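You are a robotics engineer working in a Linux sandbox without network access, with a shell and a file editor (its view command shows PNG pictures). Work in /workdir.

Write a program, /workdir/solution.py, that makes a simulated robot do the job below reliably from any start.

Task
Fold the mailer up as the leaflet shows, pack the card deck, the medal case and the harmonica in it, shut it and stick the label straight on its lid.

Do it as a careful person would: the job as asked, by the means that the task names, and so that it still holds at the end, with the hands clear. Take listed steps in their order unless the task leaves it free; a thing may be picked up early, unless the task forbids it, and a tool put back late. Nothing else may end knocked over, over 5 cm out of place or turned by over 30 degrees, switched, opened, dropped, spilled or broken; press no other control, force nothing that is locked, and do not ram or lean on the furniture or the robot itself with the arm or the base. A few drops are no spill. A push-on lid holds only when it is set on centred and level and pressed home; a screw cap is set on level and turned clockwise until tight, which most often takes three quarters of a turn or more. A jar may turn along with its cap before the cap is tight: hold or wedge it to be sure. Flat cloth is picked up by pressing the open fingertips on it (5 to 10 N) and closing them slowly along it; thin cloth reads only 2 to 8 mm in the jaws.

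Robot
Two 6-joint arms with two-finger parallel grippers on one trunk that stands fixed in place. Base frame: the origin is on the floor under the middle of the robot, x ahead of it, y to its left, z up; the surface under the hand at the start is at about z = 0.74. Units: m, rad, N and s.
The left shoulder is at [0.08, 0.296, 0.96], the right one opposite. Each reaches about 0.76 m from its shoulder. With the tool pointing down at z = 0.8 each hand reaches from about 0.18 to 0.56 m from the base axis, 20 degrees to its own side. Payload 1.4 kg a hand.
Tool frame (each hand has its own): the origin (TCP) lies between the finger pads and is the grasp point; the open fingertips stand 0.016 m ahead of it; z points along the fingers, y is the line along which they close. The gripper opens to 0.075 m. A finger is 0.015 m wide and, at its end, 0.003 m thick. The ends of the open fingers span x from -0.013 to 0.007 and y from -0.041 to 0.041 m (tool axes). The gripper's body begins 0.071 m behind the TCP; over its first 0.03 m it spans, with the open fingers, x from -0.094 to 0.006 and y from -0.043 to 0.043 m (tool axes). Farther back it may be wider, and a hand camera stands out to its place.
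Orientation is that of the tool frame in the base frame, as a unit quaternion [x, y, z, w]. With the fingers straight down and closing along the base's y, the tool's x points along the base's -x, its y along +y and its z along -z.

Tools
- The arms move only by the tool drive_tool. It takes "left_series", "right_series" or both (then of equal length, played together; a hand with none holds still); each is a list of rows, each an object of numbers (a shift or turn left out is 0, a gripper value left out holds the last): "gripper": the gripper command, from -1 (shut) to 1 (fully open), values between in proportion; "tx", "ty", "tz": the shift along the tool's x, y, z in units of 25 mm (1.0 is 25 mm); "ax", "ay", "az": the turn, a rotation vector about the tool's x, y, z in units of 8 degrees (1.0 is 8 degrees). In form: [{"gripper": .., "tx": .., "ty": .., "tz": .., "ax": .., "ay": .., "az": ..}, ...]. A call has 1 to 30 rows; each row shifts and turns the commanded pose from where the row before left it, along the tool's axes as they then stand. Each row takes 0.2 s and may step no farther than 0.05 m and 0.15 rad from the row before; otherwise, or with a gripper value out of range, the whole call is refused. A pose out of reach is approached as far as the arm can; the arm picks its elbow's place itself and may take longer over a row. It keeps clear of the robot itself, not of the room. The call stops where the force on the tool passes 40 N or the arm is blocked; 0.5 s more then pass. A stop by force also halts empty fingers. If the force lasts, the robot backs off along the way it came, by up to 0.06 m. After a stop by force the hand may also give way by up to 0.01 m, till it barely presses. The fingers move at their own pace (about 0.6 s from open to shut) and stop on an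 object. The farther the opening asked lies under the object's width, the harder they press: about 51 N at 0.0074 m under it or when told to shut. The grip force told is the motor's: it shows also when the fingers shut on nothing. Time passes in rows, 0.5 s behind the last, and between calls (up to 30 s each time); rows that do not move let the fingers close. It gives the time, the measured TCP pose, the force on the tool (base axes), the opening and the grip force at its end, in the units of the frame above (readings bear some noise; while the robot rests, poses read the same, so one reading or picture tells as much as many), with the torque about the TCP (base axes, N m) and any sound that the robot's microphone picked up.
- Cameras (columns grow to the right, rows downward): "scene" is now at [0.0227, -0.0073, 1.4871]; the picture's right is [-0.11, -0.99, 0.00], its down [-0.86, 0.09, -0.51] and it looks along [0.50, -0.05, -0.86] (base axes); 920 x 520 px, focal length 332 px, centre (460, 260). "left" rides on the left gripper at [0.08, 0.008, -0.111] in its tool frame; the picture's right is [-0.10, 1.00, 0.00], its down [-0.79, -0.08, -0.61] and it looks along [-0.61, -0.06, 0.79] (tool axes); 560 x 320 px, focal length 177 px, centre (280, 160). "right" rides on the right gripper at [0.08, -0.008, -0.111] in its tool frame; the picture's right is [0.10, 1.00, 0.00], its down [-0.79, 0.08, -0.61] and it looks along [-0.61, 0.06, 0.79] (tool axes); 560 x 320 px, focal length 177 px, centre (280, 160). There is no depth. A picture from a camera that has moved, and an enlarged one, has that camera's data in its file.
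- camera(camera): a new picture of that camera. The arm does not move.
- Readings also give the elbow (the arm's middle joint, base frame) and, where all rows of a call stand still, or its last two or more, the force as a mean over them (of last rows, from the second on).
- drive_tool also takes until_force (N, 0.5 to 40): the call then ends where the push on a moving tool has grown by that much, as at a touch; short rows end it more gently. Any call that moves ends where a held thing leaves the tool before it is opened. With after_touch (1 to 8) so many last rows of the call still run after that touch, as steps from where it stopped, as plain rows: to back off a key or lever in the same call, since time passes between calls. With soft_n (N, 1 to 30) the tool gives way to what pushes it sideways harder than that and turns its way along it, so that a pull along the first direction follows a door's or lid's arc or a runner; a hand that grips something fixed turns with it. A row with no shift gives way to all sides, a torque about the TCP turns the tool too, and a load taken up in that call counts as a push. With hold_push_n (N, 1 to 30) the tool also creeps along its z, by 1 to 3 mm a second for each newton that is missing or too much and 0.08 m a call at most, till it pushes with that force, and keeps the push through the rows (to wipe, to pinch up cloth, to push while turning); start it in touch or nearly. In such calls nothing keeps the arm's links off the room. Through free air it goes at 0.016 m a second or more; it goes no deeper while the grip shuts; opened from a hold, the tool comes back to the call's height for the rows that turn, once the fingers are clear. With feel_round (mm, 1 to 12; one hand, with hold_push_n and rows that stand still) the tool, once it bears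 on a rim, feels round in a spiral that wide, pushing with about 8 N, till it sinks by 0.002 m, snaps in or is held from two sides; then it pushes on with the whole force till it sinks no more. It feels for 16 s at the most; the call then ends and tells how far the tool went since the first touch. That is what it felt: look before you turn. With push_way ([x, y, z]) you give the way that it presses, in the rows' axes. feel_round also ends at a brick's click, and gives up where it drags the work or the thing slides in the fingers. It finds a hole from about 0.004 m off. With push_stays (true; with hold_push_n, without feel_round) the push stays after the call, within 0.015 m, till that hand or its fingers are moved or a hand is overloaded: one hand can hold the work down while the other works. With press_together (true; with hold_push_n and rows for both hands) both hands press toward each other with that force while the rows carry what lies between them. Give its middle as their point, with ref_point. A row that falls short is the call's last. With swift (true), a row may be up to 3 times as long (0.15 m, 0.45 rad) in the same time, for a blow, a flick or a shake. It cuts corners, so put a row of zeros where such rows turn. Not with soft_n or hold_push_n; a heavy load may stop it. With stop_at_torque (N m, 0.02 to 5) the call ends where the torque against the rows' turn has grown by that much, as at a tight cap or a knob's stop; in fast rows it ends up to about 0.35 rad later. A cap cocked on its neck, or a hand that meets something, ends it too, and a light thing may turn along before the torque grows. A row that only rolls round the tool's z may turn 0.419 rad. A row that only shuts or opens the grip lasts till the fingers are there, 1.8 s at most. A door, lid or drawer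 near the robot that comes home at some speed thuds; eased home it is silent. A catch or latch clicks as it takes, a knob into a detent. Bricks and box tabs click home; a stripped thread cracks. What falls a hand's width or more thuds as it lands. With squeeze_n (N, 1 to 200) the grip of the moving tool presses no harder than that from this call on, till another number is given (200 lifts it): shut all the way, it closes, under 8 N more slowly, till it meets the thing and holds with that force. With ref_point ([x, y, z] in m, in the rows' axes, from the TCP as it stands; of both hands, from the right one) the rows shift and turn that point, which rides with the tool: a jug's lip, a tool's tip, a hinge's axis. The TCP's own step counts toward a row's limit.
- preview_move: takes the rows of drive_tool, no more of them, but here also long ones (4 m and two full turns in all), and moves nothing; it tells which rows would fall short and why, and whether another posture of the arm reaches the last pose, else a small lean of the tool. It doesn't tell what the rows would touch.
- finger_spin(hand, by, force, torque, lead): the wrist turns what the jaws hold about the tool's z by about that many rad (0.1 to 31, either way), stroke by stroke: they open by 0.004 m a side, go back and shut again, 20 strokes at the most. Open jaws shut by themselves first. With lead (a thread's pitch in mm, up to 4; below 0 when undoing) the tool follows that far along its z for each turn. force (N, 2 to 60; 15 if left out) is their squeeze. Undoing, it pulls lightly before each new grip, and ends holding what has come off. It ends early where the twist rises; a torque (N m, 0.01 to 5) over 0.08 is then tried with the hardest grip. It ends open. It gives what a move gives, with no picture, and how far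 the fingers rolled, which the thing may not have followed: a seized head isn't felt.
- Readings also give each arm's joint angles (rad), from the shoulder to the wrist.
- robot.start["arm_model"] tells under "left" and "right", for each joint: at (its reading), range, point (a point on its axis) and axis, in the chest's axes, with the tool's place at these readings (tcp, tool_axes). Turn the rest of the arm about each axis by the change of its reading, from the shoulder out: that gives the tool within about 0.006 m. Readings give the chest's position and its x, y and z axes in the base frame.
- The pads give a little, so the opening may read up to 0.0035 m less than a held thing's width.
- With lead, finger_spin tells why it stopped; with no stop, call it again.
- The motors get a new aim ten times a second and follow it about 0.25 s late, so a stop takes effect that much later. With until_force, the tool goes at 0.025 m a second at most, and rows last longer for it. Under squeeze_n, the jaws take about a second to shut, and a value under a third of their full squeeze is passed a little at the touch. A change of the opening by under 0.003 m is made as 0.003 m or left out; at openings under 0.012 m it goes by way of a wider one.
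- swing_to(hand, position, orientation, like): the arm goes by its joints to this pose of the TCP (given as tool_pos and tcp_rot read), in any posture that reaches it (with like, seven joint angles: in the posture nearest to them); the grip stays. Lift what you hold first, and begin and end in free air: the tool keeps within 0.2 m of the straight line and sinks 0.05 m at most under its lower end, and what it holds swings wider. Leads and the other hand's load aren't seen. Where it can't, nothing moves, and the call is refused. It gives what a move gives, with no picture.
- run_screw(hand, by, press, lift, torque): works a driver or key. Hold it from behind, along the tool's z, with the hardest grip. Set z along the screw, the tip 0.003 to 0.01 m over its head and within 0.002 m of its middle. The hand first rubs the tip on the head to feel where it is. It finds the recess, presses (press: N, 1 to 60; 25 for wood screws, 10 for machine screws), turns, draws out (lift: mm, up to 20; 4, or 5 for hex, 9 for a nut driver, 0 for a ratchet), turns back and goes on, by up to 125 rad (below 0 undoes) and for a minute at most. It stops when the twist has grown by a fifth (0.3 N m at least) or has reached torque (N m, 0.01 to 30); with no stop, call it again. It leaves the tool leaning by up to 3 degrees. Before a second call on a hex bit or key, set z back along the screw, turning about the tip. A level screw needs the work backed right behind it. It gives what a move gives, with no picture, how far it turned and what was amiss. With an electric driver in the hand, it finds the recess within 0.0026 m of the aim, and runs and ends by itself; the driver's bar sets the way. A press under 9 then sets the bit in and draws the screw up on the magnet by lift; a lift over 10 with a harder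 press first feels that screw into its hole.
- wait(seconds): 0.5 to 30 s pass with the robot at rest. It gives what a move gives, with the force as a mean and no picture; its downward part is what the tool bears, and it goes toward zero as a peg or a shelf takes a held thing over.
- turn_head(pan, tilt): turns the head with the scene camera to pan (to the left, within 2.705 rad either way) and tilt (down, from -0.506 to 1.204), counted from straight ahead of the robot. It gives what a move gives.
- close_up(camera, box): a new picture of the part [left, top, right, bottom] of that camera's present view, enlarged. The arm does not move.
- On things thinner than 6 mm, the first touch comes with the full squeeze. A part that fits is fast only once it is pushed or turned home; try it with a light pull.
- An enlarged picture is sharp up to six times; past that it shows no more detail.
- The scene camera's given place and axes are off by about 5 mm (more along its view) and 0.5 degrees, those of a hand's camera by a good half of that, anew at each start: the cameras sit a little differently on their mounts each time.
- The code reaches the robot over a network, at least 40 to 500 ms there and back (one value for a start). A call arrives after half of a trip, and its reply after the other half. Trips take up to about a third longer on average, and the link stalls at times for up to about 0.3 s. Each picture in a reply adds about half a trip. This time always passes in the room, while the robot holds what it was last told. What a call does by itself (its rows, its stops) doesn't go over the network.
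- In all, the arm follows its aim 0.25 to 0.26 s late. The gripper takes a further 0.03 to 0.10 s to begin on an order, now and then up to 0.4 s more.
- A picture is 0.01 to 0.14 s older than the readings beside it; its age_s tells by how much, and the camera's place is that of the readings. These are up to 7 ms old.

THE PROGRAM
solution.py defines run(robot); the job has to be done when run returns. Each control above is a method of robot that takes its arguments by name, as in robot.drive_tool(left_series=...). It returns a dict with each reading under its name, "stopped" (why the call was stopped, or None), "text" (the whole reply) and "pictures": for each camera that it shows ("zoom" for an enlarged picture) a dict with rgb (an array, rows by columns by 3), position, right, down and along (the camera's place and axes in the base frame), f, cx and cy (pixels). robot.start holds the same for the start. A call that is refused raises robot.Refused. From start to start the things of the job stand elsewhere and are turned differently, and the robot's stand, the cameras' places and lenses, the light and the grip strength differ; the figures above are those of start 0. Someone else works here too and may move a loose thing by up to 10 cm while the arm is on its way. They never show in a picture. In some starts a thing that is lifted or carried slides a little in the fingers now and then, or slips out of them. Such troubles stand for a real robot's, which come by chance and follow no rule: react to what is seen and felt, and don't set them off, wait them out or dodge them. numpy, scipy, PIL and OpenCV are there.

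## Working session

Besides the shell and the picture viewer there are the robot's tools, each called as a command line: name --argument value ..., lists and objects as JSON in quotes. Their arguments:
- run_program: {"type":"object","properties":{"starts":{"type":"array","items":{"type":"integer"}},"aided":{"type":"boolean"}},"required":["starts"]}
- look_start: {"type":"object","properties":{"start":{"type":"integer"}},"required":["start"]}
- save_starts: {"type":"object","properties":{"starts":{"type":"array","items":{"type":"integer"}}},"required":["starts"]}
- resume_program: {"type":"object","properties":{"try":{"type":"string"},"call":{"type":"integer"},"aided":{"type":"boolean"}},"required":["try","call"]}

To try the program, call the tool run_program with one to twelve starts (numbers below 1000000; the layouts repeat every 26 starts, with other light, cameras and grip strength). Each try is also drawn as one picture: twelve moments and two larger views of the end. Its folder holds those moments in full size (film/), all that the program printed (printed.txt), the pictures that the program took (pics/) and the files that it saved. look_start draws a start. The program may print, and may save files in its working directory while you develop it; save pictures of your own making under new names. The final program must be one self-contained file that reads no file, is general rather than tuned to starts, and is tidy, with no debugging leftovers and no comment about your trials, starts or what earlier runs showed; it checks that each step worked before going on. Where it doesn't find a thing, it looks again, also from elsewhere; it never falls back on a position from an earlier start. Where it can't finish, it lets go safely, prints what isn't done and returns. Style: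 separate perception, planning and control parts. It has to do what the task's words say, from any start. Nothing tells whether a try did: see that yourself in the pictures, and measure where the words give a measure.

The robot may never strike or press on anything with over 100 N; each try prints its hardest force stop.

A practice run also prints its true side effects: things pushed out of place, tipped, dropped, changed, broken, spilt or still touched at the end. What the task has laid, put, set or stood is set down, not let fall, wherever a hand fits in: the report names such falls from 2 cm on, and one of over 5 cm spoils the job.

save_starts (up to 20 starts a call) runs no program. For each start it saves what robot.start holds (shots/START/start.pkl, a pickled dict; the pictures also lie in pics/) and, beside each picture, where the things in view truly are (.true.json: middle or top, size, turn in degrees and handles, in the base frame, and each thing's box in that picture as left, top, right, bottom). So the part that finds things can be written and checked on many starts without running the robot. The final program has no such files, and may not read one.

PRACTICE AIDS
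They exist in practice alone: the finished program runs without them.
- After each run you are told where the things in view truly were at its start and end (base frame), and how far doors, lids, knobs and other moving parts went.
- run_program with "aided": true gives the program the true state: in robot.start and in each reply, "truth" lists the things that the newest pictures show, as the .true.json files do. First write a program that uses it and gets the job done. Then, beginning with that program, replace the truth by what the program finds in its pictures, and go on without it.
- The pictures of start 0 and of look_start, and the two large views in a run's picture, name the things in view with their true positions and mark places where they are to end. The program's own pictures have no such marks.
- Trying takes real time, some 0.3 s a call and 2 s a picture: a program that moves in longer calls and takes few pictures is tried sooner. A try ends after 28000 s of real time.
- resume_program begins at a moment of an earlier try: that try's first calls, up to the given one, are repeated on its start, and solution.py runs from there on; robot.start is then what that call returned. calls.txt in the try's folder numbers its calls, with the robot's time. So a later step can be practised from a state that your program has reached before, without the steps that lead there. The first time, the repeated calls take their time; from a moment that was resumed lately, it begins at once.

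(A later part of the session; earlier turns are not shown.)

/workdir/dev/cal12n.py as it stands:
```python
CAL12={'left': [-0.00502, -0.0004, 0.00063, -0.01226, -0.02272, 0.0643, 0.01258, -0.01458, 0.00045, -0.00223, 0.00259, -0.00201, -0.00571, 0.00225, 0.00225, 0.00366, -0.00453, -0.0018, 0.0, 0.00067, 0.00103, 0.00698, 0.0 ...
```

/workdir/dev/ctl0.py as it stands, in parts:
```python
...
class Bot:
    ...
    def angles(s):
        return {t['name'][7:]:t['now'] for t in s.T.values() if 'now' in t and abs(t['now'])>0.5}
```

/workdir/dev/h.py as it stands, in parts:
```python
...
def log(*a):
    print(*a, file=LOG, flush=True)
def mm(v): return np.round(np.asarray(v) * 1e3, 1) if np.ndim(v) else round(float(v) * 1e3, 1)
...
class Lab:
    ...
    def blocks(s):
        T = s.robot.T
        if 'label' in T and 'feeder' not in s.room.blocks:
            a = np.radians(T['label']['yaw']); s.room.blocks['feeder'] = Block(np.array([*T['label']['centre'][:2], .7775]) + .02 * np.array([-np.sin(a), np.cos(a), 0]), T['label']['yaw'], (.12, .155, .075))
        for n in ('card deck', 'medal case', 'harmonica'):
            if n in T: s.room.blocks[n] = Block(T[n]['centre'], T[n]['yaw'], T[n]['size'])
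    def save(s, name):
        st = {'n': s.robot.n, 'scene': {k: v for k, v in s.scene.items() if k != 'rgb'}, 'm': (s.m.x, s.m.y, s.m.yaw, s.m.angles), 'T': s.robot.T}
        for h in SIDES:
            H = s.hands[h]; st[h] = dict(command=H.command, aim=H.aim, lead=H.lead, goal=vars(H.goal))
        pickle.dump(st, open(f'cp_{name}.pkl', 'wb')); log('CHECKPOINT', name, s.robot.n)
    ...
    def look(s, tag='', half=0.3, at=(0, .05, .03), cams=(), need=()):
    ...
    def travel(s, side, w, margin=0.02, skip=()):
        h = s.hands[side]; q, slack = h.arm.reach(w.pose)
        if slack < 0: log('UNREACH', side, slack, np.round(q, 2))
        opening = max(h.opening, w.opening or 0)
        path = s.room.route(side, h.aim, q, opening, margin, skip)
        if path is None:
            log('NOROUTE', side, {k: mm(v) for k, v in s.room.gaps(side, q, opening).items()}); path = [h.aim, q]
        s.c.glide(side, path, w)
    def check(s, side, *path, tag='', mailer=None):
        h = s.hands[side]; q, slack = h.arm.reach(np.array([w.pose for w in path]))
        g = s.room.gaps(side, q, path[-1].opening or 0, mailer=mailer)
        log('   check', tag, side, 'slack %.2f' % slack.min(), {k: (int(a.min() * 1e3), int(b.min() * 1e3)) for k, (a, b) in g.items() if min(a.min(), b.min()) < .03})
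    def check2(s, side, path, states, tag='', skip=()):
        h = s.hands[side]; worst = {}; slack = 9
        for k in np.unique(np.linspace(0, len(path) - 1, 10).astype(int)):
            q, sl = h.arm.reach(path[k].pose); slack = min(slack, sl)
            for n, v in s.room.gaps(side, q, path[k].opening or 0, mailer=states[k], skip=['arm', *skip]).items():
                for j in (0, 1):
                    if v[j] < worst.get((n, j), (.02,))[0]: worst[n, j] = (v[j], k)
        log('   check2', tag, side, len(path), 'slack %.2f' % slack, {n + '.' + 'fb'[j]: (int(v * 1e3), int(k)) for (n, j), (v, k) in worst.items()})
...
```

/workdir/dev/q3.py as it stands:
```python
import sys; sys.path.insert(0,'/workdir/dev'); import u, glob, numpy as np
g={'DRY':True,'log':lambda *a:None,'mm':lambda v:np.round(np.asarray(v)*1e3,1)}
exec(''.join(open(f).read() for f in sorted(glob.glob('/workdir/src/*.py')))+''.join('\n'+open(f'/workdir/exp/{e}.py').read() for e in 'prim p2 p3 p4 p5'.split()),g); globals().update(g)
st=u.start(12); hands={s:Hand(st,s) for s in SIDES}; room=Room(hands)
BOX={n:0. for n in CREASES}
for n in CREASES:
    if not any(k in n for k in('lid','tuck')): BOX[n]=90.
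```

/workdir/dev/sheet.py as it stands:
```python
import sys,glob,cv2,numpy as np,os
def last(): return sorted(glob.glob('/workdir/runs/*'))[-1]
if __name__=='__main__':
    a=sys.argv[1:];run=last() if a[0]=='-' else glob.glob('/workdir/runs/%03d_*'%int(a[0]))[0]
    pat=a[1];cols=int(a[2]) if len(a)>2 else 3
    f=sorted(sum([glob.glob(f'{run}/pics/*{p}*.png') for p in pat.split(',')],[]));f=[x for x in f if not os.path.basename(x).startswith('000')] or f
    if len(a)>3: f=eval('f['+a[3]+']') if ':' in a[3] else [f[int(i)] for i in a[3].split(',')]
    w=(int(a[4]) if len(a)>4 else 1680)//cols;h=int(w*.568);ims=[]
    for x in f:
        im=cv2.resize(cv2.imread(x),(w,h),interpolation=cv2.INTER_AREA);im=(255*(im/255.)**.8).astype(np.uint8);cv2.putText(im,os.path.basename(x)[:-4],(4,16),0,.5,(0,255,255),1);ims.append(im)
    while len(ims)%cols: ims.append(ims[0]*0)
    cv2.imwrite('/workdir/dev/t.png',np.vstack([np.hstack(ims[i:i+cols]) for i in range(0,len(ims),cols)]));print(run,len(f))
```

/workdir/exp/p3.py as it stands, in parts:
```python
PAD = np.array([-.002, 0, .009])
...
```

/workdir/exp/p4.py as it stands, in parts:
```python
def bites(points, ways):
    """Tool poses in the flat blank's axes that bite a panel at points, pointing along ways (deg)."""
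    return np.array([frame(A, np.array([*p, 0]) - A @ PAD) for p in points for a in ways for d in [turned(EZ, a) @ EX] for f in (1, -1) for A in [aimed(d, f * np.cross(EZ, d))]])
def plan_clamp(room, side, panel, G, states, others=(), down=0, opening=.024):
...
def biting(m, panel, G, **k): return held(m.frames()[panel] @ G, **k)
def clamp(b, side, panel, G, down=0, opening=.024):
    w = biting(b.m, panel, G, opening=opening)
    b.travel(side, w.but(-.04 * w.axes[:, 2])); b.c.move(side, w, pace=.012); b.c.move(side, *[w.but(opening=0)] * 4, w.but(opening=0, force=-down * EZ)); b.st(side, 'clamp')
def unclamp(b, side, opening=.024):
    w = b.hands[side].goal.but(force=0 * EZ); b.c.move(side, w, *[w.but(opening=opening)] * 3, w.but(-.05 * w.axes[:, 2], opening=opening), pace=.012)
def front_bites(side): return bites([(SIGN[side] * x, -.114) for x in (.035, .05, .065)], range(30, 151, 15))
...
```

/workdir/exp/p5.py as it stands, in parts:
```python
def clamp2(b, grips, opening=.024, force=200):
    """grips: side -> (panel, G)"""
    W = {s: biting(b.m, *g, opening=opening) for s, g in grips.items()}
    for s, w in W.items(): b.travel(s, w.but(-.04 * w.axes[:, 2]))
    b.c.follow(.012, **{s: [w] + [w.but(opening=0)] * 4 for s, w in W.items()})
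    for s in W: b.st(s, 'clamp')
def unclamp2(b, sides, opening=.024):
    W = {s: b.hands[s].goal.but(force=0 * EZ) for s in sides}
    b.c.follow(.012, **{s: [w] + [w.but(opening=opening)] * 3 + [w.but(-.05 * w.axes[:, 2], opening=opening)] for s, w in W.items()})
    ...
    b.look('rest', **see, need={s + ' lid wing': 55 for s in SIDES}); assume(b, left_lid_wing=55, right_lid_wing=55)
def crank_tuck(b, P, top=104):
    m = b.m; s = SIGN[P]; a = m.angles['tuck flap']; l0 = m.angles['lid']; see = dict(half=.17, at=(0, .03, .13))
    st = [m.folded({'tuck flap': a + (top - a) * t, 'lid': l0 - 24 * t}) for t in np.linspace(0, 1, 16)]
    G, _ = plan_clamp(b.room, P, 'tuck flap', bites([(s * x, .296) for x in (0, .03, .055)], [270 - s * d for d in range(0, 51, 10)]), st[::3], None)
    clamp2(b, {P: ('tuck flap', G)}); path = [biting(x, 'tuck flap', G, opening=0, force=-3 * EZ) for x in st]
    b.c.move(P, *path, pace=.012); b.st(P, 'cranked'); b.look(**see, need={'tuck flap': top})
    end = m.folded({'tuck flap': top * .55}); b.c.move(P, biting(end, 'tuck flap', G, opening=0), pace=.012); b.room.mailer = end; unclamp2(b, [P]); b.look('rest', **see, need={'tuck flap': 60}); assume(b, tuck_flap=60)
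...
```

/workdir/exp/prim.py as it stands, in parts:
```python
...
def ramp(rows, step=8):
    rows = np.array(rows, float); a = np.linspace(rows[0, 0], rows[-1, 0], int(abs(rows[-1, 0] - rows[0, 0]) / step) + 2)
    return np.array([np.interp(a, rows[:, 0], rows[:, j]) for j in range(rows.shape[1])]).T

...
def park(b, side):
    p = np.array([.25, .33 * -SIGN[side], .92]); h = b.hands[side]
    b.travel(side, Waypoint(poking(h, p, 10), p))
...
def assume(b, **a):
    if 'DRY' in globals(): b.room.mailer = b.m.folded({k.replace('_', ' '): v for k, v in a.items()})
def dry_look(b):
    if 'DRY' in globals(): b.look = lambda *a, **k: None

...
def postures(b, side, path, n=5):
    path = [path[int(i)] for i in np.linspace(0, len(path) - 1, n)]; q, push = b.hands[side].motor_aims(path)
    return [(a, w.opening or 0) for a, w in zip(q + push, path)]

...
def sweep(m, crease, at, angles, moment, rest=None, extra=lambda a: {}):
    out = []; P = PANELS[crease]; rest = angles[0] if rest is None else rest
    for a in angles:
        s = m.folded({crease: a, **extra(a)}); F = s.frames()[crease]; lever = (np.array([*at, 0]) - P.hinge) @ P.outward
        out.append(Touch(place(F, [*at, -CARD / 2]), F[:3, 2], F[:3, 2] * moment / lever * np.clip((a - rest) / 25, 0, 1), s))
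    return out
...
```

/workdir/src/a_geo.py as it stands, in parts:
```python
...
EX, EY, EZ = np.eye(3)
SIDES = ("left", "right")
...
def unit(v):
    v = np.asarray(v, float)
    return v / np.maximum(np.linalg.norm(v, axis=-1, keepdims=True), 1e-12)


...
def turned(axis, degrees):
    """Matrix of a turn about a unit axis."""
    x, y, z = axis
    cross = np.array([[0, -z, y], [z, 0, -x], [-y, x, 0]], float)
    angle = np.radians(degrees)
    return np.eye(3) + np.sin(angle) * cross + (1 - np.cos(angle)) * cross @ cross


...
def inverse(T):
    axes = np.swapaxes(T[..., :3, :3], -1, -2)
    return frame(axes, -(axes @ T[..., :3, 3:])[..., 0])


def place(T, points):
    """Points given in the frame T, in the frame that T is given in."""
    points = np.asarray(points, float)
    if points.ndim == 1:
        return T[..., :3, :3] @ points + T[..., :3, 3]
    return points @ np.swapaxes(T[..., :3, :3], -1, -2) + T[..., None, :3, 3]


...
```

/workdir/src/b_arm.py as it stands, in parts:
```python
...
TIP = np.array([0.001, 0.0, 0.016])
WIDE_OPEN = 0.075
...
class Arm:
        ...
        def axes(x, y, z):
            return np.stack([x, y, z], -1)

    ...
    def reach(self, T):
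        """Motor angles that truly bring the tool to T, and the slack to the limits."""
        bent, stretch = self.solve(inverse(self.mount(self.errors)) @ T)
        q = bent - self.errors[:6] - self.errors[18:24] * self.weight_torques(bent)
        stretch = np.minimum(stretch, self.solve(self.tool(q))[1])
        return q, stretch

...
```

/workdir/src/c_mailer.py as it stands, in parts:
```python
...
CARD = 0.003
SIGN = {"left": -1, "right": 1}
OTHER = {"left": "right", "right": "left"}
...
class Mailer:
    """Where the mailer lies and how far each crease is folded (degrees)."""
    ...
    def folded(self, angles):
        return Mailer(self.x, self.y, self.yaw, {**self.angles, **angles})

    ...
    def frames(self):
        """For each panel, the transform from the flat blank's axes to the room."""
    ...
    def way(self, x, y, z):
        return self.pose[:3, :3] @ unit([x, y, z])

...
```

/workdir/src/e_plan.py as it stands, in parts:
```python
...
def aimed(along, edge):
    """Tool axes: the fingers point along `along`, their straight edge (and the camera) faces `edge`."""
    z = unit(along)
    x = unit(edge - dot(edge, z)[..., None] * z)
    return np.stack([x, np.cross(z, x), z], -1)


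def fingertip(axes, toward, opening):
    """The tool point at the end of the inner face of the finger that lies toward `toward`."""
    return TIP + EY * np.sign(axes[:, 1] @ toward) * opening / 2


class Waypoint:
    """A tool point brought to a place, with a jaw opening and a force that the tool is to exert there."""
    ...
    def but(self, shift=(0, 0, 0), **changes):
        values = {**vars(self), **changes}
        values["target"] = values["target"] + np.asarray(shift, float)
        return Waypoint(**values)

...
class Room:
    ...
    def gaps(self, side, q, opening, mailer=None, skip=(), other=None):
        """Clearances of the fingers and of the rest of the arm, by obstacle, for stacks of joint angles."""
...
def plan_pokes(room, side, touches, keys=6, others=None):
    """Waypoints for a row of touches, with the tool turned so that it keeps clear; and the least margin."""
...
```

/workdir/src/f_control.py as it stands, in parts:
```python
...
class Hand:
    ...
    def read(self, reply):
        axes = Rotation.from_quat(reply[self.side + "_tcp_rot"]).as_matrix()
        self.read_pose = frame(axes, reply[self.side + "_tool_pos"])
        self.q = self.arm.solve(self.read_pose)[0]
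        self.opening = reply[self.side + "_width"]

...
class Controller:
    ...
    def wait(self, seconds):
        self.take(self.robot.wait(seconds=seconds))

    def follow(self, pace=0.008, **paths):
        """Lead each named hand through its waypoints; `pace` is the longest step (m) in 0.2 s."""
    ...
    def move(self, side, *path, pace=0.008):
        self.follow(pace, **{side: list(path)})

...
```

resume_program --try "052_start12" --call 323 --aided true

```text
start 12: the program ran to its end; ended at 898 s after 31 calls; force stops 0; side effects: none; picture: runs/053_start12/film.png
truly, at the start (base frame, m): mailer middle [0.41, 0.033, 0.741], turned -87.0 degrees; card deck middle [0.47, 0.441, 0.748], turned -139.0 degrees; mailer inside top [0.414, 0.033, 0.743], turned -87.0 degrees; medal case middle [0.597, 0.334, 0.748], turned -174.0 degrees; harmonica middle [0.296, -0.266, 0.748], turned -151.0 degrees; label middle [0.524, -0.319, 0.815], turned -88.0 degrees; mailer left front ear middle [0.31, 0.15, 0.741], turned to -0.0 degrees (shut 90.0, open 0.0); mailer left wall top middle [0.402, 0.208, 0.741], turned to 0.0 degrees (shut 90.0, open 0.0); mailer left inner wall middle [0.4, 0.247, 0.741], turned to 0.0 degrees (shut 90.0, open 0.0); mailer left outer wall middle [0.403, 0.168, 0.741], turned to -0.0 degrees (shut 90.0, open 0.0); mailer right front ear middle [0.321, -0.093, 0.741], turned to -0.0 degrees (shut 90.0, open 0.0); mailer front wall middle [0.315, 0.029, 0.741], turned to -0.0 degrees (shut 90.0, open 0.0); mailer left back ear middle [0.498, 0.159, 0.741], turned to 0.0 degrees (shut 90.0, open 0.0); mailer right outer wall middle [0.416, -0.102, 0.741], turned to -0.0 degrees (shut 90.0, open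 0.0); mailer right wall top middle [0.418, -0.142, 0.741], turned to 0.0 degrees (shut 90.0, open 0.0); mailer back wall middle [0.505, 0.037, 0.741], turned to -0.0 degrees (shut 90.0, open 0.0)
truly, at the end (base frame, m): mailer middle [0.385, 0.003, 0.741], turned -91.0 degrees; card deck middle [0.384, 0.002, 0.751], turned 178.0 degrees; mailer inside top [0.389, 0.003, 0.743], turned -91.0 degrees; medal case middle [0.381, 0.002, 0.768], turned 178.0 degrees; harmonica middle [0.381, 0.008, 0.785], turned -107.0 degrees; label middle [0.524, -0.319, 0.815], turned -88.0 degrees; mailer left wall top middle [0.386, 0.098, 0.814], turned to 90.7 degrees (shut 90.0, open 0.0); mailer right wall top middle [0.384, -0.092, 0.814], turned to 93.2 degrees (shut 90.0, open 0.0); mailer left lid wing middle [0.425, 0.104, 0.873], turned to 57.4 degrees (shut 90.0, open 0.0); mailer right lid wing middle [0.423, -0.099, 0.872], turned to 57.3 degrees (shut 90.0, open 0.0); mailer left outer wall middle [0.387, 0.101, 0.778], turned to 89.6 degrees (shut 90.0, open 0.0); mailer left front ear middle [0.354, 0.098, 0.777], turned to 89.5 degrees (shut 90.0, open 0.0); mailer right outer wall middle [0.384, -0.096, 0.778], turned to 89.6 degrees (shut 90.0, open 0.0); mailer left inner wall middle [0.386, 0.094, 0.778], turned to 88.8 degrees (shut 90.0, open 0.0); mailer right inner wall middle [0.384, -0.088, 0.778], turned to 86.2 degrees (shut 90.0, open 0.0); mailer front wall middle [0.326, 0.004, 0.778], turned to 89.4 degrees (shut 90.0, open 0.0)
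truly, parts that move: mailer left front ear turns from 90 (shut) to 0 (open) degrees: -0 at the start, -0 to 89.5 on the way, 89.5 at the end; mailer left wall top turns from 90 (shut) to 0 (open) degrees: 0 at the start, 0 to 90.7 on the way, 90.7 at the end; mailer left inner wall turns from 90 (shut) to 0 (open) degrees: 0 at the start, 0 to 88.8 on the way, 88.8 at the end; mailer left outer wall turns from 90 (shut) to 0 (open) degrees: -0 at the start, -0 to 89.6 on the way, 89.6 at the end; mailer right front ear turns from 90 (shut) to 0 (open) degrees: -0 at the start, -0 to 89.5 on the way, 89.5 at the end; mailer front wall turns from 90 (shut) to 0 (open) degrees: -0 at the start, -0 to 89.4 on the way, 89.4 at the end; mailer left back ear turns from 90 (shut) to 0 (open) degrees: 0 at the start, 0 to 0 on the way, 0 at the end; mailer right outer wall turns from 90 (shut) to 0 (open) degrees: -0 at the start, -0 to 89.6 on the way, 89.6 at the end
```

```bash
cd /workdir; dev/lg; python3 dev/sheet.py - zoom 3
```

```text
/workdir/runs/053_start12
326 clamp l at=[-130.6 59.3 142.2] miss=[-1.4 1.9 3.8] F=[-1. -0.5 0.9] Fr=[-0.6 -0.4 0.1] w=2.2
326 clamp r at=[129.9 60.2 148. ] miss=[ 2.1 1.1 -2. ] F=[ 0.5 -0.2 0.2] Fr=[ 0.1 -0.5 0.2] w=1.9
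328 l at=[-75. 16. 142.7] miss=[-0.1 1.6 4. ] F=[-0.1 -0.4 -2.5] Fr=[-2.3 -0.6 -3. ] w=2.2
 LOOK 329 cranked 0.385 0.001 -89.0 BW=89.7 LID=-1.1 LLW=104.4 LOW=89.6 LWT=90.7 LIW=88.8 RLW=1.3 ROW=89.6 RWT=93.2 RIW=86.2
331 r at=[ 74.3 15.7 148.3] miss=[ 1.1 2.7 -1.6] F=[ 0.2 1.6 -4.2] Fr=[-1.7 1.2 -2.5] w=1.9
 LOOK 332 cranked 0.385 0.001 -90.0 LLW=52.1 RLW=104.9
 LOOK 335 rest 0.385 0.001 -90.0 LLW=51.3 RLW=52.7
CHECKPOINT wings 336
338 clamp r at=[ -0.3 62.6 238.4] miss=[ 0.3 1.3 -1.5] F=[-0.9 0.5 -1.7] Fr=[-1.9 0.9 -0.3] w=1.9
339 cranked r at=[ 0.2 59.4 189.3] miss=[-0.2 1. -2.8] F=[-0. -0.2 -2.3] Fr=[ 0. 0. -4.8] w=1.9
 LOOK 340 0.386 0.002 -91.0 tilt 16 FW=89.4 BW=89 TF=95.2
 LOOK 343 rest 0.385 0.003 -91.0 TF=48.4
CHECKPOINT tuck 343
347 l at=[-75.6 24.9 153. ] miss=[-4.7 2.2 -1.3] F=[ 0.6 -0.2 0.1] Fr=[ 3.1 -4.1 1.6] w=0.0
347 r at=[ 76.3 25. 155.9] miss=[ 4. 2.1 -4.2] F=[-1.7 0.6 -0.2] Fr=[-1.9 0.6 -0.5] w=0.0
 LOOK 348 0.385 0.003 -91.0 BW=89.8 LID=-2.8 LLW=105.4 RLW=105
349 l at=[-74.6 -6.4 129.9] miss=[-5.8 6. 3. ] F=[-1.2 -0.7 0.1] Fr=[ 1.3 -1.1 0.6] w=0.0
349 r at=[ 75.3 -6.8 132.9] miss=[5.1 6.3 0. ] F=[0.1 0.3 0.3] Fr=[-0.9 -0.9 0.8] w=0.0
 LOOK 350 0.385 0.003 -91.0 FW=90.2 LFE=89.5 LLW=91.3 RLW=91.5
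351 l at=[-74.6 -23.4 102.7] miss=[-5.7 4.6 2.3] F=[-1.4 -1. 0. ] Fr=[ 0. -0.7 -2.6] w=0.0
351 r at=[ 74.8 -22.9 107. ] miss=[ 5.5 4.1 -2. ] F=[0.2 0.2 0.1] Fr=[-0.2 -0.2 -0.3] w=0.0
 LOOK 352 0.385 0.003 -91.0 FW=89.4 BW=92 LID=-7.1 LLW=57.4 RLW=57.3
 LOOK 354 rest 0.385 0.003 -91.0
CHECKPOINT carried 354
/workdir/runs/053_start12 10
```

View /workdir/dev/t.png

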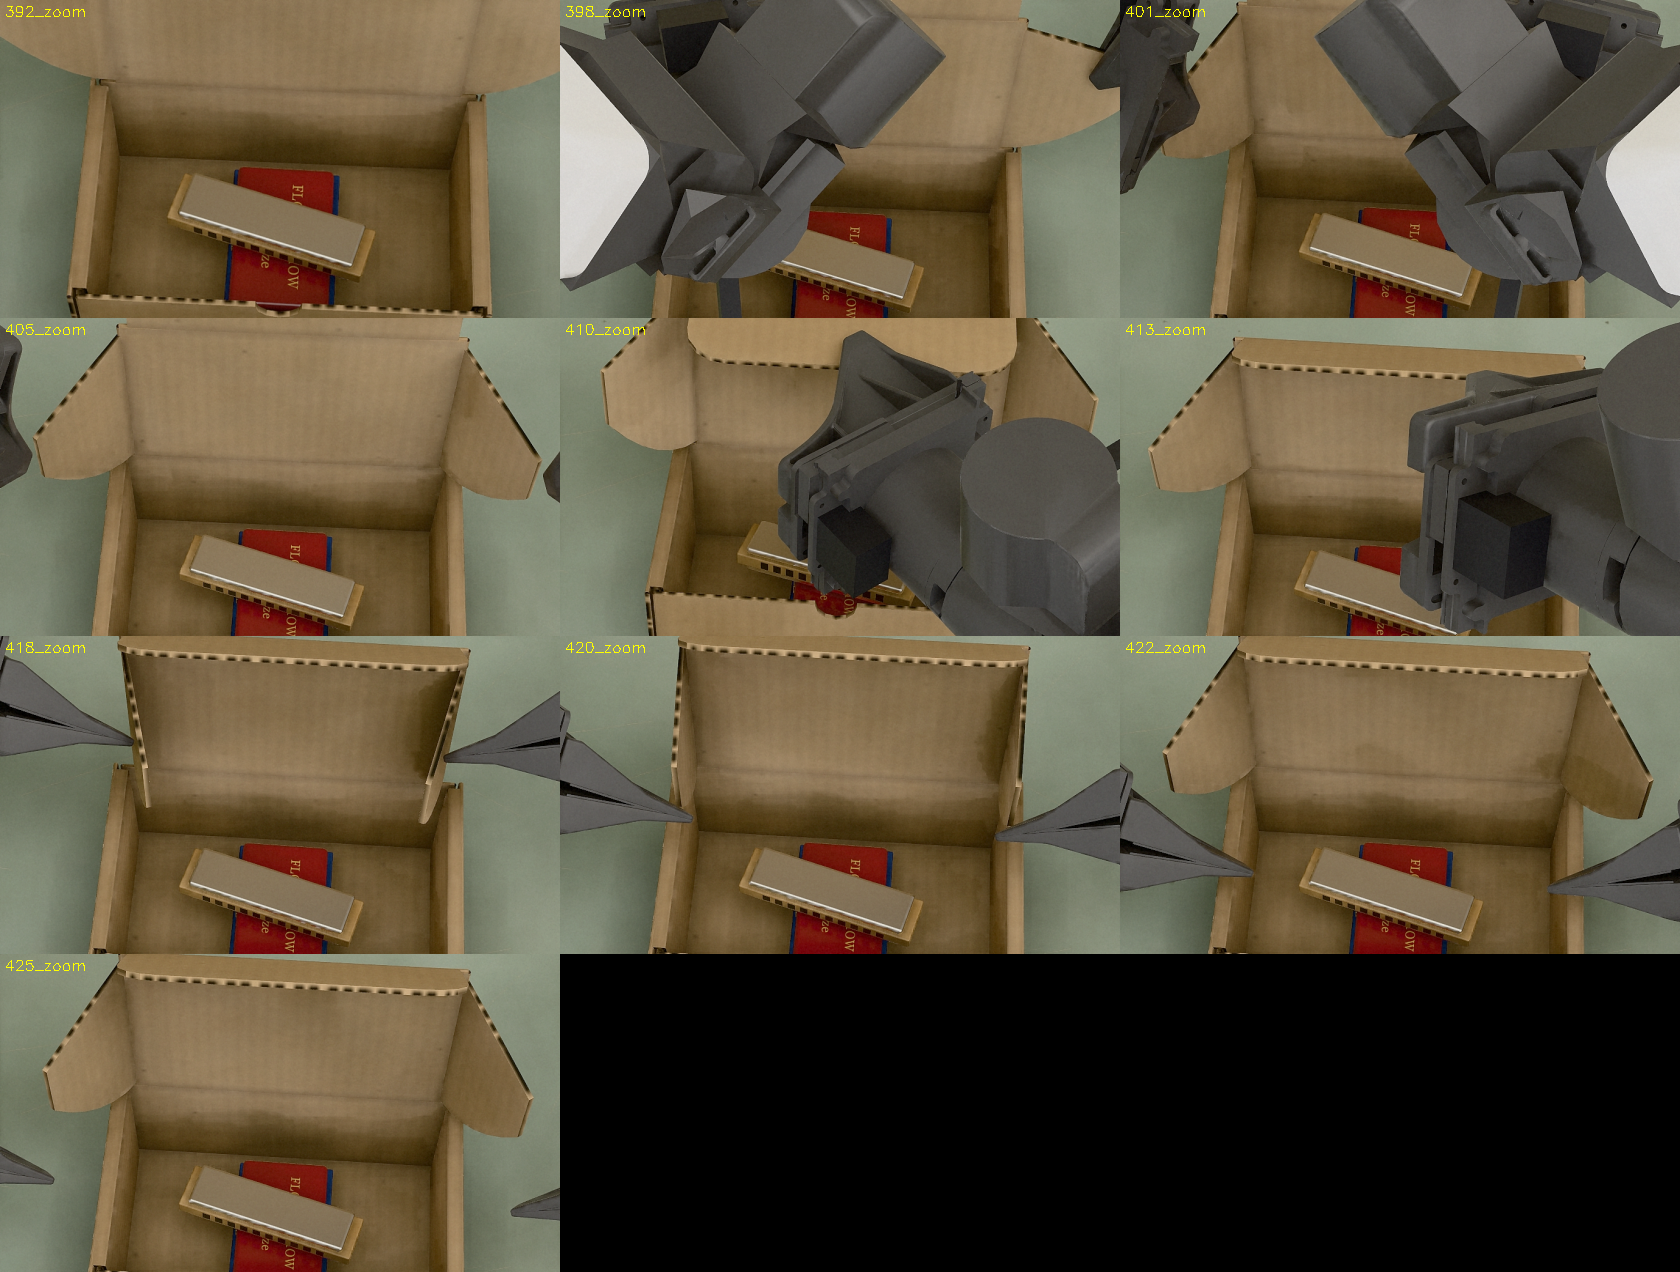

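```bash
cd /workdir; python3 - <<'E'
s=open('exp/p5.py').read()
a=s.index('def crank_tuck')
s=s[:a]+'''def crank_tuck(b, P, top=114, back=32, hold=10):
    m = b.m; s = SIGN[P]; H = OTHER[P]; a = m.angles['tuck flap']; l0 = m.angles['lid']; see = dict(half=.17, at=(0, .03, .13))
    st = [m.folded({'tuck flap': a + (top - a) * t, 'lid': l0 - back * t}) for t in np.linspace(0, 1, 16)]
    G, _ = plan_clamp(b.room, P, 'tuck flap', bites([(s * x, .296) for x in (0, .03, .055)], [270 - s * d for d in range(0, 51, 10)]), st[::3], [])
    path = [biting(x, 'tuck flap', G, opening=0, force=-2 * EZ) for x in st]
    K, _ = plan_clamp(b.room, H, 'front wall', front_bites(H), [m], postures(b, P, path, 4), 10); clamp(b, H, 'front wall', K, 10)
    clamp2(b, {P: ('tuck flap', G)})
    b.c.move(P, *path, pace=.012); b.st(P, 'cranked'); b.look(**see, need={'tuck flap': top}); b.c.wait(hold)
    end = m.folded({'tuck flap': 62}); b.c.move(P, biting(end, 'tuck flap', G, opening=0), pace=.012); b.room.mailer = end; unclamp2(b, [P]); unclamp(b, H); b.look('rest', **see, need={'tuck flap': 60}); assume(b, tuck_flap=60)
def corner_path(m, P, camera, top=101, lid=45):
    name = P + ' lid wing'; s = SIGN[P]; l0 = m.angles['lid']; path, states = [], []
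    for out, lift, l in [(.055, .008, l0), (.03, .008, l0), (.015, .008, l0), (0, .008, l0)] + [(0, -.002, x) for x in np.linspace(l0, lid, 9)]:
        st = m.folded({name: top, 'lid': l}); F = st.frames(); side = F['lid'][:3, 0] * s
        low = place(F[name], [s * .12, .213, -CARD / 2]); high = place(F['tuck flap'], [s * .062, .264, -CARD / 2]); y = unit(low - high)
        z = unit(-side + y * (y @ side)); A = aimed(z, camera * np.cross(y, z)); opening = np.linalg.norm(low - high)
        path.append(Waypoint(A, low + side * out + F['lid'][:3, 1] * lift, fingertip(A, y, opening), opening, -side * 1.2 * (out == 0) - EZ * 1.2 * np.clip((l - l0) / 12, 0, 1)))
        states.append(st.folded({name: max(m.angles[name], np.degrees(np.arccos(np.clip(out / .033 - .19, -1, 1))))}))
    return path, states
def carry_lid(b):
    m = b.m; see = dict(half=.17, at=(0, .03, .11)); paths = {}; need = {s + ' lid wing': 95 for s in SIDES}
    for s in SIDES:
        options = [corner_path(m, s, c) for c in (1, -1)]
        for o in options: b.check2(s, *o)
        paths[s] = max(options, key=lambda o: b.hands[s].arm.reach(np.array([w.pose for w in o[0]]))[1].min())[0]; b.check(s, *paths[s])
    for s in SIDES: b.travel(s, paths[s][0])
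    for part in (slice(0, 5), slice(5, 9), slice(9, 13)):
        b.c.follow(.008, **{s: p[part] for s, p in paths.items()}); b.st('left'); b.st('right'); b.look(**see, need=need)
    b.c.follow(.008, **{s: [p[-1].but(m.way(SIGN[s], 0, .5) * d, force=0 * EZ) for d in (0, .012, .05)] for s, p in paths.items()}); b.look('rest', **see, need=need); assume(b, lid=40, left_lid_wing=89, right_lid_wing=89)
def straddle_path(m, P, x=.0, tilt=25, camera=1):
    l0, t0 = m.angles['lid'], m.angles['tuck flap']; s = SIGN[P]; path, states = [], []; l1 = max(l0, 44)
    for k, lid, tuck, t, lift, f in ramp([(0, l0, t0, .04, .006, 0), (8, l0, t0 + 4, .04, 0, 1), (30, l1, 85, .04, 0, 4), (60, l1 + 3, 117, .04, 0, 4), (80, 64, 117, .04, 0, 5)], 5):
        st = m.folded({'lid': lid, 'tuck flap': tuck}); F = st.frames()
        front = place(F['tuck flap'], [s * x, .2469 + t, -CARD / 2 - lift]); rear = place(F['lid'], [s * x, .2469 - .04, -CARD / 2 - lift - np.interp(tuck, [70, 90], [.003, 0])])
        y = unit(front - rear); A = aimed(np.cross(m.way(1, 0, 0), y), m.way(camera * s, 0, 0)) @ turned(EY, -tilt); opening = min(WIDE_OPEN, np.linalg.norm(front - rear))
        path.append(Waypoint(A, front, fingertip(A, y, opening) + EX * .005 * np.clip(tilt / 10, -1, 1), opening, -f * EZ)); states.append(st)
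    return path, states
def tuck_in(b, P):
    m = b.m; see = dict(half=.15, at=(0, -.01, .08)); options = [straddle_path(m, P, 0, t, c) for t, c in ((0, 1), (0, -1), (25, -1), (-20, 1))]
    for o in options: b.check2(P, *o); log('   check', np.round(inverse(m.pose)[:3, :3] @ o[0][0].axes[:, 2], 2))
    path, st = options[2]; b.check(P, *path); b.travel(P, path[0].but(-.04 * path[0].axes[:, 2]))
    for part in np.array_split(np.arange(len(path)), 5):
        b.c.move(P, *[path[i] for i in part], pace=.006); b.st(P, 'nom %d %d' % (st[part[-1]].angles['lid'], st[part[-1]].angles['tuck flap'])); b.look(**see, need={'tuck flap': st[part[-1]].angles['tuck flap']})
    w = path[-1].but(force=0 * EZ); w = w.but(point=TIP, target=place(w.pose, TIP)); b.c.move(P, w.but(opening=.07), w.but(.05 * EZ, opening=.07), pace=.008); b.look('rest', **see); assume(b, lid=64, tuck_flap=105)
def press_home(b, P, hold=20):
    m = b.m; see = dict(half=.15, at=(0, -.01, .08)); l0 = m.angles['lid']
    T = sweep(m, 'lid', (0, .228), np.r_[l0 - 12, np.linspace(l0, 90, 6)], .5, l0 - 5); T[0].mailer = m
    path, margin = plan_pokes(b.room, P, T, keys=2); log('   check', margin); b.travel(P, path[0]); b.c.move(P, *path, pace=.008); b.st(P); b.look('pressed', **see)
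    b.c.wait(hold); b.st(P); b.c.move(P, path[-1].but(force=0 * EZ), path[-1].but(.06 * EZ, force=0 * EZ)); b.look('rest', **see); assume(b, lid=90, tuck_flap=90)
'''
open('exp/p5.py','w').write(s)
E
cat > exp/lid2.py <<'E'
def run(robot):
    b = Lab(robot, CAL12); dry_look(b); c = b.c
    for n in ('card deck', 'medal case', 'harmonica'): b.room.blocks.pop(n)
    b.blocks = lambda: None
    crank_tuck(b, 'right'); b.save('tuck'); carry_lid(b); park(b, 'left'); b.save('carried')
    if b.m.angles['lid'] < 25: return
    tuck_in(b, 'right'); b.save('tucked')
    if b.m.angles['tuck flap'] < 92: return
    press_home(b, 'right'); park(b, 'right'); c.wait(20); b.look('end', half=.15); b.save('shut')
E
dev/mk prim+p2+p3+p4+p5+lid2 12 53:wings
```

```text
   check clamp right tuck flap 20.7 mailer5 [  0. 296.   0.] [-0.64 -0.77  0.  ] [ 0.77 -0.64  0.  ]
   check clamp left front wall 4.6 mailer0 [ -50. -114.    0.] [0.87 0.5  0.  ] [-0.5   0.87  0.  ]
   check2  left 13 slack 0.12 {'mailer.f': (-1, 10)}
   check2  left 13 slack -1.06 {'mailer.f': (-1, 9)}
   check  left slack 0.12 {'mailer': (-7, 22)}
   check2  right 13 slack -1.05 {'mailer.f': (-1, 1)}
   check2  right 13 slack 0.05 {'mailer.f': (-2, 1)}
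   check  right slack 0.05 {'mailer': (-6, 23)}
   check2  right 18 slack -0.43 {'mailer.f': (-3, 1)}
   check [ 0.   -0.32 -0.95]
   check2  right 18 slack -0.31 {'mailer.f': (0, 13)}
   check [ 0.   -0.32 -0.95]
   check2  right 18 slack -0.70 {'mailer.f': (-4, 0)}
   check [ 0.42 -0.29 -0.86]
   check2  right 18 slack -1.06 {'mailer.f': (-9, 1), 'mailer.b': (7, 5)}
   check [ 0.34 -0.3  -0.89]
   check  right slack -0.70 {'mailer': (-11, 5)}
UNREACH right -1.0755406399040053 [-0.71  1.2   0.25  2.28  1.49 -2.25]
   check 0.028690002590925447
 rows 387
resume runs/053_start12 call 336
```

```bash
cd /workdir; cat > dev/q4.py <<'E'
exec(open('/workdir/dev/q3.py').read())
for x,y,yaw in [(.387,0,-90),(.43,0,-90)]:
  m=Mailer(x,y,yaw,BOX).folded({'left lid wing':52,'right lid wing':52,'tuck flap':60})
  for c in (1,-1):
    p,S=corner_path(m,'right',c); q,sl=hands['right'].arm.reach(np.array([w.pose for w in p])); print(c,np.round(q[[0,3,-1]],2).tolist(),np.round(sl[[0,3,-1]],2))
  for t,c in ((20,1),(35,1),(-25,-1)):
    p,S=straddle_path(m.folded({'lid':40,'left lid wing':89,'right lid wing':89}),'right',0,t,c); q,sl=hands['right'].arm.reach(np.array([w.pose for w in p])); print(t,c,np.round(q[[0,-1]],2).tolist(),np.round(sl[[0,5,-1]],2), mm(min(room.gaps('right',q[k],p[k].opening,mailer=S[k],skip=['arm'])['mailer'][1] for k in range(len(p)))))
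  m=m.folded({'tuck flap':0}); S=[m.folded({'tuck flap':114*t,'lid':-32*t}) for t in np.linspace(0,1,6)]
  for bx in (0,.055):
   for d in (20,30,40,50):
    G,sc=plan_clamp(room,'right','tuck flap',bites([(bx,.296)],[270-d]),S,[]); q,_=hands['right'].arm.reach(np.array([z.frames()['tuck flap']@G for z in S]))
    K,s2=plan_clamp(room,'left','front wall',front_bites('left'),[m],[(a,0) for a in q[2:]],10); print(x,bx,d,mm(sc),mm(s2),mm(place(K,PAD)),np.round(K[:3,2],2),np.round(K[:3,0],2))
E
python3 dev/q4.py
```

```text
1 [[-0.01, 0.52, 1.76, 1.24, 2.75, 3.11], [-0.17, 0.43, 1.87, 0.83, 2.78, 2.69], [-0.25, 0.33, 2.73, -0.73, 2.6, 2.67]] [-1.05 -0.63 -0.61]
-1 [[-0.01, 0.88, 1.29, 1.36, 2.75, -0.03], [-0.14, 0.8, 1.41, 1.0, 2.78, -0.36], [-0.19, 0.37, 2.35, -0.3, 2.65, -0.37]] [0.18 0.33 0.46]
20 1 [[-0.66, 0.82, 0.97, 1.37, 2.04, 0.86], [-0.96, 0.33, 2.14, 0.05, 1.35, 0.78]] [0.17 0.51 0.91] 35.0
35 1 [[-0.58, 0.62, 1.35, 1.04, 2.24, 0.85], [-0.86, 0.23, 2.36, -0.26, 1.61, 0.88]] [0.49 0.81 0.69] 31.1
-25 -1 [[-0.49, 0.57, 1.54, 1.09, 2.1, -2.11], [-0.7, 0.25, 2.46, -0.27, 1.58, -2.15]] [-0.05 -0.09 -0.09] 6.2
0.387 0 20 -2.0 3.7 [ -50. -114.    0.] [0.87 0.5  0.  ] [-0.5   0.87  0.  ]
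0.387 0 30 20.7 0.7 [ -65. -114.    0.] [0.87 0.5  0.  ] [ 0.5  -0.87 -0.  ]
0.387 0 40 16.2 4.4 [ -50. -114.    0.] [0.87 0.5  0.  ] [-0.5   0.87  0.  ]
0.387 0 50 9.6 11.6 [ -35. -114.    0.] [0.87 0.5  0.  ] [-0.5   0.87  0.  ]
0.387 0.055 20 8.7 11.6 [ -35. -114.    0.] [0.87 0.5  0.  ] [-0.5   0.87  0.  ]
0.387 0.055 30 13.1 15.5 [ -50. -114.    0.] [0.71 0.71 0.  ] [-0.71  0.71  0.  ]
0.387 0.055 40 8.9 25.0 [ -35. -114.    0.] [0.71 0.71 0.  ] [-0.71  0.71  0.  ]
0.387 0.055 50 6.8 25.0 [ -35. -114.    0.] [0.71 0.71 0.  ] [-0.71  0.71  0.  ]
1 [[-0.01, 0.67, 1.51, 1.34, 2.75, 3.11], [-0.15, 0.59, 1.62, 0.97, 2.78, 2.74], [-0.22, 0.41, 2.55, -0.57, 2.63, 2.73]] [-1.05 -0.68 -0.67]
-1 [[-0.01, 1.09, 0.89, 1.55, 2.75, -0.02], [-0.13, 0.99, 1.06, 1.2, 2.78, -0.33], [-0.17, 0.49, 2.15, -0.18, 2.66, -0.34]] [-0.01  0.33  0.45]
20 1 [[-0.61, 1.17, 0.32, 1.7, 2.03, 0.92], [-0.87, 0.41, 2.03, 0.07, 1.41, 0.86]] [-0.17  0.38  1.03] 35.0
35 1 [[-0.53, 0.81, 1.04, 1.21, 2.24, 0.91], [-0.76, 0.33, 2.23, -0.22, 1.68, 0.95]] [0.33 0.69 0.82] 31.1
-25 -1 [[-0.44, 0.74, 1.27, 1.22, 2.1, -2.06], [-0.62, 0.35, 2.32, -0.22, 1.63, -2.08]] [ 0.   -0.03 -0.02] 6.2
0.43 0 20 1.7 3.7 [ -50. -114.    0.] [0.87 0.5  0.  ] [-0.5   0.87  0.  ]
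0.43 0 30 3.7 11.6 [ -35. -114.    0.] [0.87 0.5  0.  ] [-0.5   0.87  0.  ]
0.43 0 40 15.4 4.4 [ -50. -114.    0.] [0.87 0.5  0.  ] [-0.5   0.87  0.  ]
0.43 0 50 9.6 11.6 [ -35. -114.    0.] [0.87 0.5  0.  ] [-0.5   0.87  0.  ]
0.43 0.055 20 10.7 15.5 [ -50. -114.    0.] [0.71 0.71 0.  ] [-0.71  0.71  0.  ]
0.43 0.055 30 8.1 25.0 [ -35. -114.    0.] [0.71 0.71 0.  ] [-0.71  0.71  0.  ]
0.43 0.055 40 16.7 25.0 [ -35. -114.    0.] [0.71 0.71 0.  ] [-0.71  0.71  0.  ]
0.43 0.055 50 15.4 25.0 [ -35. -114.    0.] [0.71 0.71 0.  ] [-0.71  0.71  0.  ]
```

```bash
cd /workdir; python3 - <<'E'
s=open('exp/p5.py').read()
s=s.replace("bites([(s * x, .296) for x in (0, .03, .055)], [270 - s * d for d in range(0, 51, 10)])","bites([(s * .055, .294)], [270 - s * d for d in range(30, 51, 5)])")
s=s.replace("z = unit(-side + y * (y @ side))","z = -side + m.way(0, 1, 0) * .25; z = unit(z - y * (y @ z))")
s=s.replace("((0, 1), (0, -1), (25, -1), (-20, 1))","((30, 1),)").replace("options[2]","options[0]")
open('exp/p5.py','w').write(s)
E
dev/mk prim+p2+p3+p4+p5+lid2 12 53:wings
```

```text
   check clamp right tuck flap 16.5 slack5 [ 55. 294.   0.] [-0.57 -0.82  0.  ] [ 0.82 -0.57  0.  ]
   check clamp left front wall 16.8 robot [ -35. -114.    0.] [0.71 0.71 0.  ] [-0.71  0.71  0.  ]
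   check2  left 13 slack 0.42 {'mailer.f': (-2, 8)}
   check2  left 13 slack -0.45 {'mailer.f': (-2, 2), 'platform.b': (-22, 12)}
   check  left slack 0.42 {'mailer': (-7, 30)}
   check2  right 13 slack -0.40 {'mailer.f': (-2, 2), 'platform.b': (-21, 12)}
   check2  right 13 slack 0.40 {'mailer.f': (-2, 8)}
   check  right slack 0.40 {'mailer': (-7, 32)}
   check2  right 18 slack 0.27 {'mailer.f': (0, 13)}
   check [-0.5  -0.28 -0.82]
   check  right slack 0.27 {'mailer': (-9, 2)}
   check 0.028690002590925447
 rows 394
resume runs/053_start12 call 336
```

resume_program --try "053_start12" --call 336 --aided true

```text
start 12: the program ran to its end; ended at 927 s after 24 calls; force stops 0; side effects: none; picture: runs/054_start12/film.png
truly, at the start (base frame, m): mailer middle [0.41, 0.033, 0.741], turned -87.0 degrees; card deck middle [0.47, 0.441, 0.748], turned -139.0 degrees; mailer inside top [0.414, 0.033, 0.743], turned -87.0 degrees; medal case middle [0.597, 0.334, 0.748], turned -174.0 degrees; harmonica middle [0.296, -0.266, 0.748], turned -151.0 degrees; label middle [0.524, -0.319, 0.815], turned -88.0 degrees; mailer left front ear middle [0.31, 0.15, 0.741], turned to -0.0 degrees (shut 90.0, open 0.0); mailer left wall top middle [0.402, 0.208, 0.741], turned to 0.0 degrees (shut 90.0, open 0.0); mailer left inner wall middle [0.4, 0.247, 0.741], turned to 0.0 degrees (shut 90.0, open 0.0); mailer left outer wall middle [0.403, 0.168, 0.741], turned to -0.0 degrees (shut 90.0, open 0.0); mailer right front ear middle [0.321, -0.093, 0.741], turned to -0.0 degrees (shut 90.0, open 0.0); mailer front wall middle [0.315, 0.029, 0.741], turned to -0.0 degrees (shut 90.0, open 0.0); mailer left back ear middle [0.498, 0.159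, 0.741], turned to 0.0 degrees (shut 90.0, open 0.0); mailer right outer wall middle [0.416, -0.102, 0.741], turned to -0.0 degrees (shut 90.0, open 0.0); mailer right wall top middle [0.418, -0.142, 0.741], turned to 0.0 degrees (shut 90.0, open 0.0); mailer back wall middle [0.505, 0.037, 0.741], turned to -0.0 degrees (shut 90.0, open 0.0)
truly, at the end (base frame, m): mailer middle [0.385, 0.001, 0.741], turned -90.0 degrees; card deck middle [0.384, 0.0, 0.751], turned 179.0 degrees; mailer inside top [0.389, 0.001, 0.743], turned -90.0 degrees; medal case middle [0.381, 0.0, 0.768], turned 179.0 degrees; harmonica middle [0.381, 0.006, 0.785], turned -106.0 degrees; label middle [0.524, -0.319, 0.815], turned -88.0 degrees; mailer right lid wing middle [0.405, -0.102, 0.863], turned to 55.4 degrees (shut 90.0, open 0.0); mailer right wall top middle [0.386, -0.094, 0.814], turned to 93.2 degrees (shut 90.0, open 0.0); mailer right front ear middle [0.353, -0.094, 0.777], turned to 89.5 degrees (shut 90.0, open 0.0); mailer right outer wall middle [0.386, -0.098, 0.778], turned to 89.6 degrees (shut 90.0, open 0.0); mailer right inner wall middle [0.386, -0.091, 0.778], turned to 86.2 degrees (shut 90.0, open 0.0); mailer tuck flap middle [0.377, 0.001, 0.928], turned to 66.6 degrees (shut 90.0, open 0.0); mailer lid middle [0.426, 0.001, 0.869], turned to 15.9 degrees (shut 90.0, open 0.0); mailer front wall middle [0.326, 0.001, 0.778], turned to 90.0 degrees (shut 90.0, open 0.0); mailer back wall middle [0.444, 0.001, 0.778], turned to 91.0 degrees (shut 90.0, open 0.0); mailer left lid wing middle [0.404, 0.103, 0.863], turned to 56.0 degrees (shut 90.0, open 0.0)
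truly, parts that move: mailer left front ear turns from 90 (shut) to 0 (open) degrees: -0 at the start, -0 to -0 on the way, -0 at the end; mailer left wall top turns from 90 (shut) to 0 (open) degrees: 0 at the start, 0 to 90.7 on the way, 90.6 at the end; mailer left inner wall turns from 90 (shut) to 0 (open) degrees: 0 at the start, 0 to 88.8 on the way, 88.8 at the end; mailer left outer wall turns from 90 (shut) to 0 (open) degrees: -0 at the start, -0 to 89.6 on the way, 89.6 at the end; mailer right front ear turns from 90 (shut) to 0 (open) degrees: -0 at the start, -0 to 89.5 on the way, 89.5 at the end; mailer front wall turns from 90 (shut) to 0 (open) degrees: -0 at the start, -0 to 90 on the way, 90 at the end; mailer left back ear turns from 90 (shut) to 0 (open) degrees: 0 at the start, 0 to 89.5 on the way, 89.5 at the end; mailer right outer wall turns from 90 (shut) to 0 (open) degrees: -0 at the start, -0 to 89.6 on the way, 89.6 at the end
```

```bash
cd /workdir; dev/lg; sed -n 1,12p dev/sheet.py; python3 dev/sheet.py - zoom 4 1: 350
```

```text
/workdir/runs/054_start12
339 clamp l at=[-34.1 -59.2 51.3] miss=[-0.9 0.6 3.7] F=[-1.2 -0.3 -7.5] Fr=[-0.2 -0.5 -9.1] w=2.4
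341 clamp r at=[ 55.5 62.4 238.9] miss=[-0.5 1.4 -4. ] F=[-0.2 0.1 -0.4] Fr=[-2.3 1. 0. ] w=2.2
342 cranked r at=[ 56. 74. 179.5] miss=[-1. 2. -2.8] F=[-0.9 2. -2.2] Fr=[-2.7 1.7 -4.3] w=1.9
 LOOK 343 0.386 0.001 -90.0 FW=90 BW=84.9 LID=-26.2 TF=111.9 LBE=89.5 LOW=89.6 LWT=90.7 LIW=88.8 RLW=52.7 ROW=89.1 RWT=93.2
 LOOK 348 rest 0.386 0.001 -90.0 BW=90.6 LID=-9.3 TF=65 LLW=51.3 ROW=89.9
CHECKPOINT tuck 348
352 l at=[-80.4 37.1 158.1] miss=[-1.5 0.6 -2. ] F=[ 0.3 -0.9 -0.3] Fr=[ 1.5 0.7 -1.4] w=50.6
352 r at=[ 81. 34.8 160.6] miss=[ 1. 2.9 -4.6] F=[-1.6 0.3 -0.6] Fr=[-0.5 1.6 -1.1] w=50.2
 LOOK 353 0.386 0.001 -90.0 LID=-11.6 TF=70.5 LLW=99 RLW=99 RIW=86.2
354 l at=[-80.4 2.6 137.2] miss=[-1.5 -0.5 0.4] F=[-0. -0.6 -1.1] Fr=[ 1.6 -1.1 -0.3] w=50.6
354 r at=[ 81.9 0.3 139. ] miss=[ 0.1 1.7 -1.5] F=[-1.7 0.4 -1.2] Fr=[-1.3 -4. 1.4] w=50.2
 LOOK 355 0.386 0.001 -90.0 LID=12.5 TF=78.6
356 l at=[-79.7 -22.8 104.5] miss=[-2.3 1.6 0.3] F=[-0.2 -0.7 -2.1] Fr=[ 2.5 -0.5 -4.3] w=50.6
356 r at=[ 81.5 -24.5 105.3] miss=[ 0.5 3.3 -0.6] F=[-1.5 0.4 -1.2] Fr=[ 0.3 -0.6 -3.5] w=50.2
 LOOK 357 0.386 0.001 -90.0 LID=37.1 TF=82.2
 LOOK 359 rest 0.385 0.001 -90.0 LID=15.9 TF=66.6 LLW=56 RLW=55.4
CHECKPOINT carried 360
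import sys,glob,cv2,numpy as np,os
def last(): return sorted(glob.glob('/workdir/runs/*'))[-1]
if __name__=='__main__':
    a=sys.argv[1:];run=last() if a[0]=='-' else glob.glob('/workdir/runs/%03d_*'%int(a[0]))[0]
    pat=a[1];cols=int(a[2]) if len(a)>2 else 3
    f=sorted(sum([glob.glob(f'{run}/pics/*{p}*.png') for p in pat.split(',')],[]));f=[x for x in f if not os.path.basename(x).startswith('000')] or f
    if len(a)>3: f=eval('f['+a[3]+']') if ':' in a[3] else [f[int(i)] for i in a[3].split(',')]
    w=(int(a[4]) if len(a)>4 else 1680)//cols;h=int(w*.568);ims=[]
    for x in f:
        im=cv2.resize(cv2.imread(x),(w,h),interpolation=cv2.INTER_AREA);im=(255*(im/255.)**.8).astype(np.uint8);cv2.putText(im,os.path.basename(x)[:-4],(4,16),0,.5,(0,255,255),1);ims.append(im)
    while len(ims)%cols: ims.append(ims[0]*0)
    cv2.imwrite('/workdir/dev/t.png',np.vstack([np.hstack(ims[i:i+cols]) for i in range(0,len(ims),cols)]));print(run,len(f))
/workdir/runs/054_start12 5
```

```bash
cd /workdir; python3 - <<'E'
s=open('exp/p5.py').read()
s=s.replace("top=101, lid=45","top=102, lid=66").replace("[s * .12, .213, -CARD / 2]","[s * .113, .217, -CARD / 2]").replace("[s * .062, .264, -CARD / 2]","[s * .062, .26, -CARD / 2]").replace("out / .033 - .19","out / .026 - .21")
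s=s.replace("""b.look(**see, need=need)
    b.c.follow(.008, **{s: [p[-1].but(m.way(SIGN[s], 0, .5) * d, force=0 * EZ) for d in (0, .012, .05)] for s, p in paths.items()})""","""b.look(**see, need=need)
    b.c.wait(12); b.c.follow(.008, **{s: [p[-2].but(force=0 * EZ), p[-4].but(force=0 * EZ)] + [p[-4].but(m.way(SIGN[s], 0, .5) * d, force=0 * EZ) for d in (.012, .05)] for s, p in paths.items()})""")
open('exp/p5.py','w').write(s)
E
sed -i "s/crank_tuck(b, 'right'); b.save('tuck'); //" exp/lid2.py; dev/mk prim+p2+p3+p4+p5+lid2 12 54:tuck
```

```text
   check2  left 13 slack 0.02 {'mailer.f': (-2, 2), 'platform.b': (10, 12)}
   check2  left 13 slack -0.63 {'mailer.f': (-3, 12), 'platform.b': (-47, 12), 'table.f': (16, 12)}
   check  left slack 0.02 {'platform': (105, 10), 'mailer': (-8, 33)}
   check2  right 13 slack -0.56 {'mailer.f': (-3, 12), 'platform.b': (-47, 12), 'table.f': (16, 12)}
   check2  right 13 slack 0.06 {'mailer.f': (-2, 2), 'platform.b': (10, 12)}
   check  right slack 0.06 {'platform': (105, 10), 'mailer': (-7, 34)}
   check2  right 18 slack 0.38 {'mailer.f': (0, 13)}
   check [-0.5  -0.22 -0.84]
   check  right slack 0.38 {'mailer': (-10, 7)}
   check 0.02869444589194352
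 rows 297
resume runs/054_start12 call 348
```

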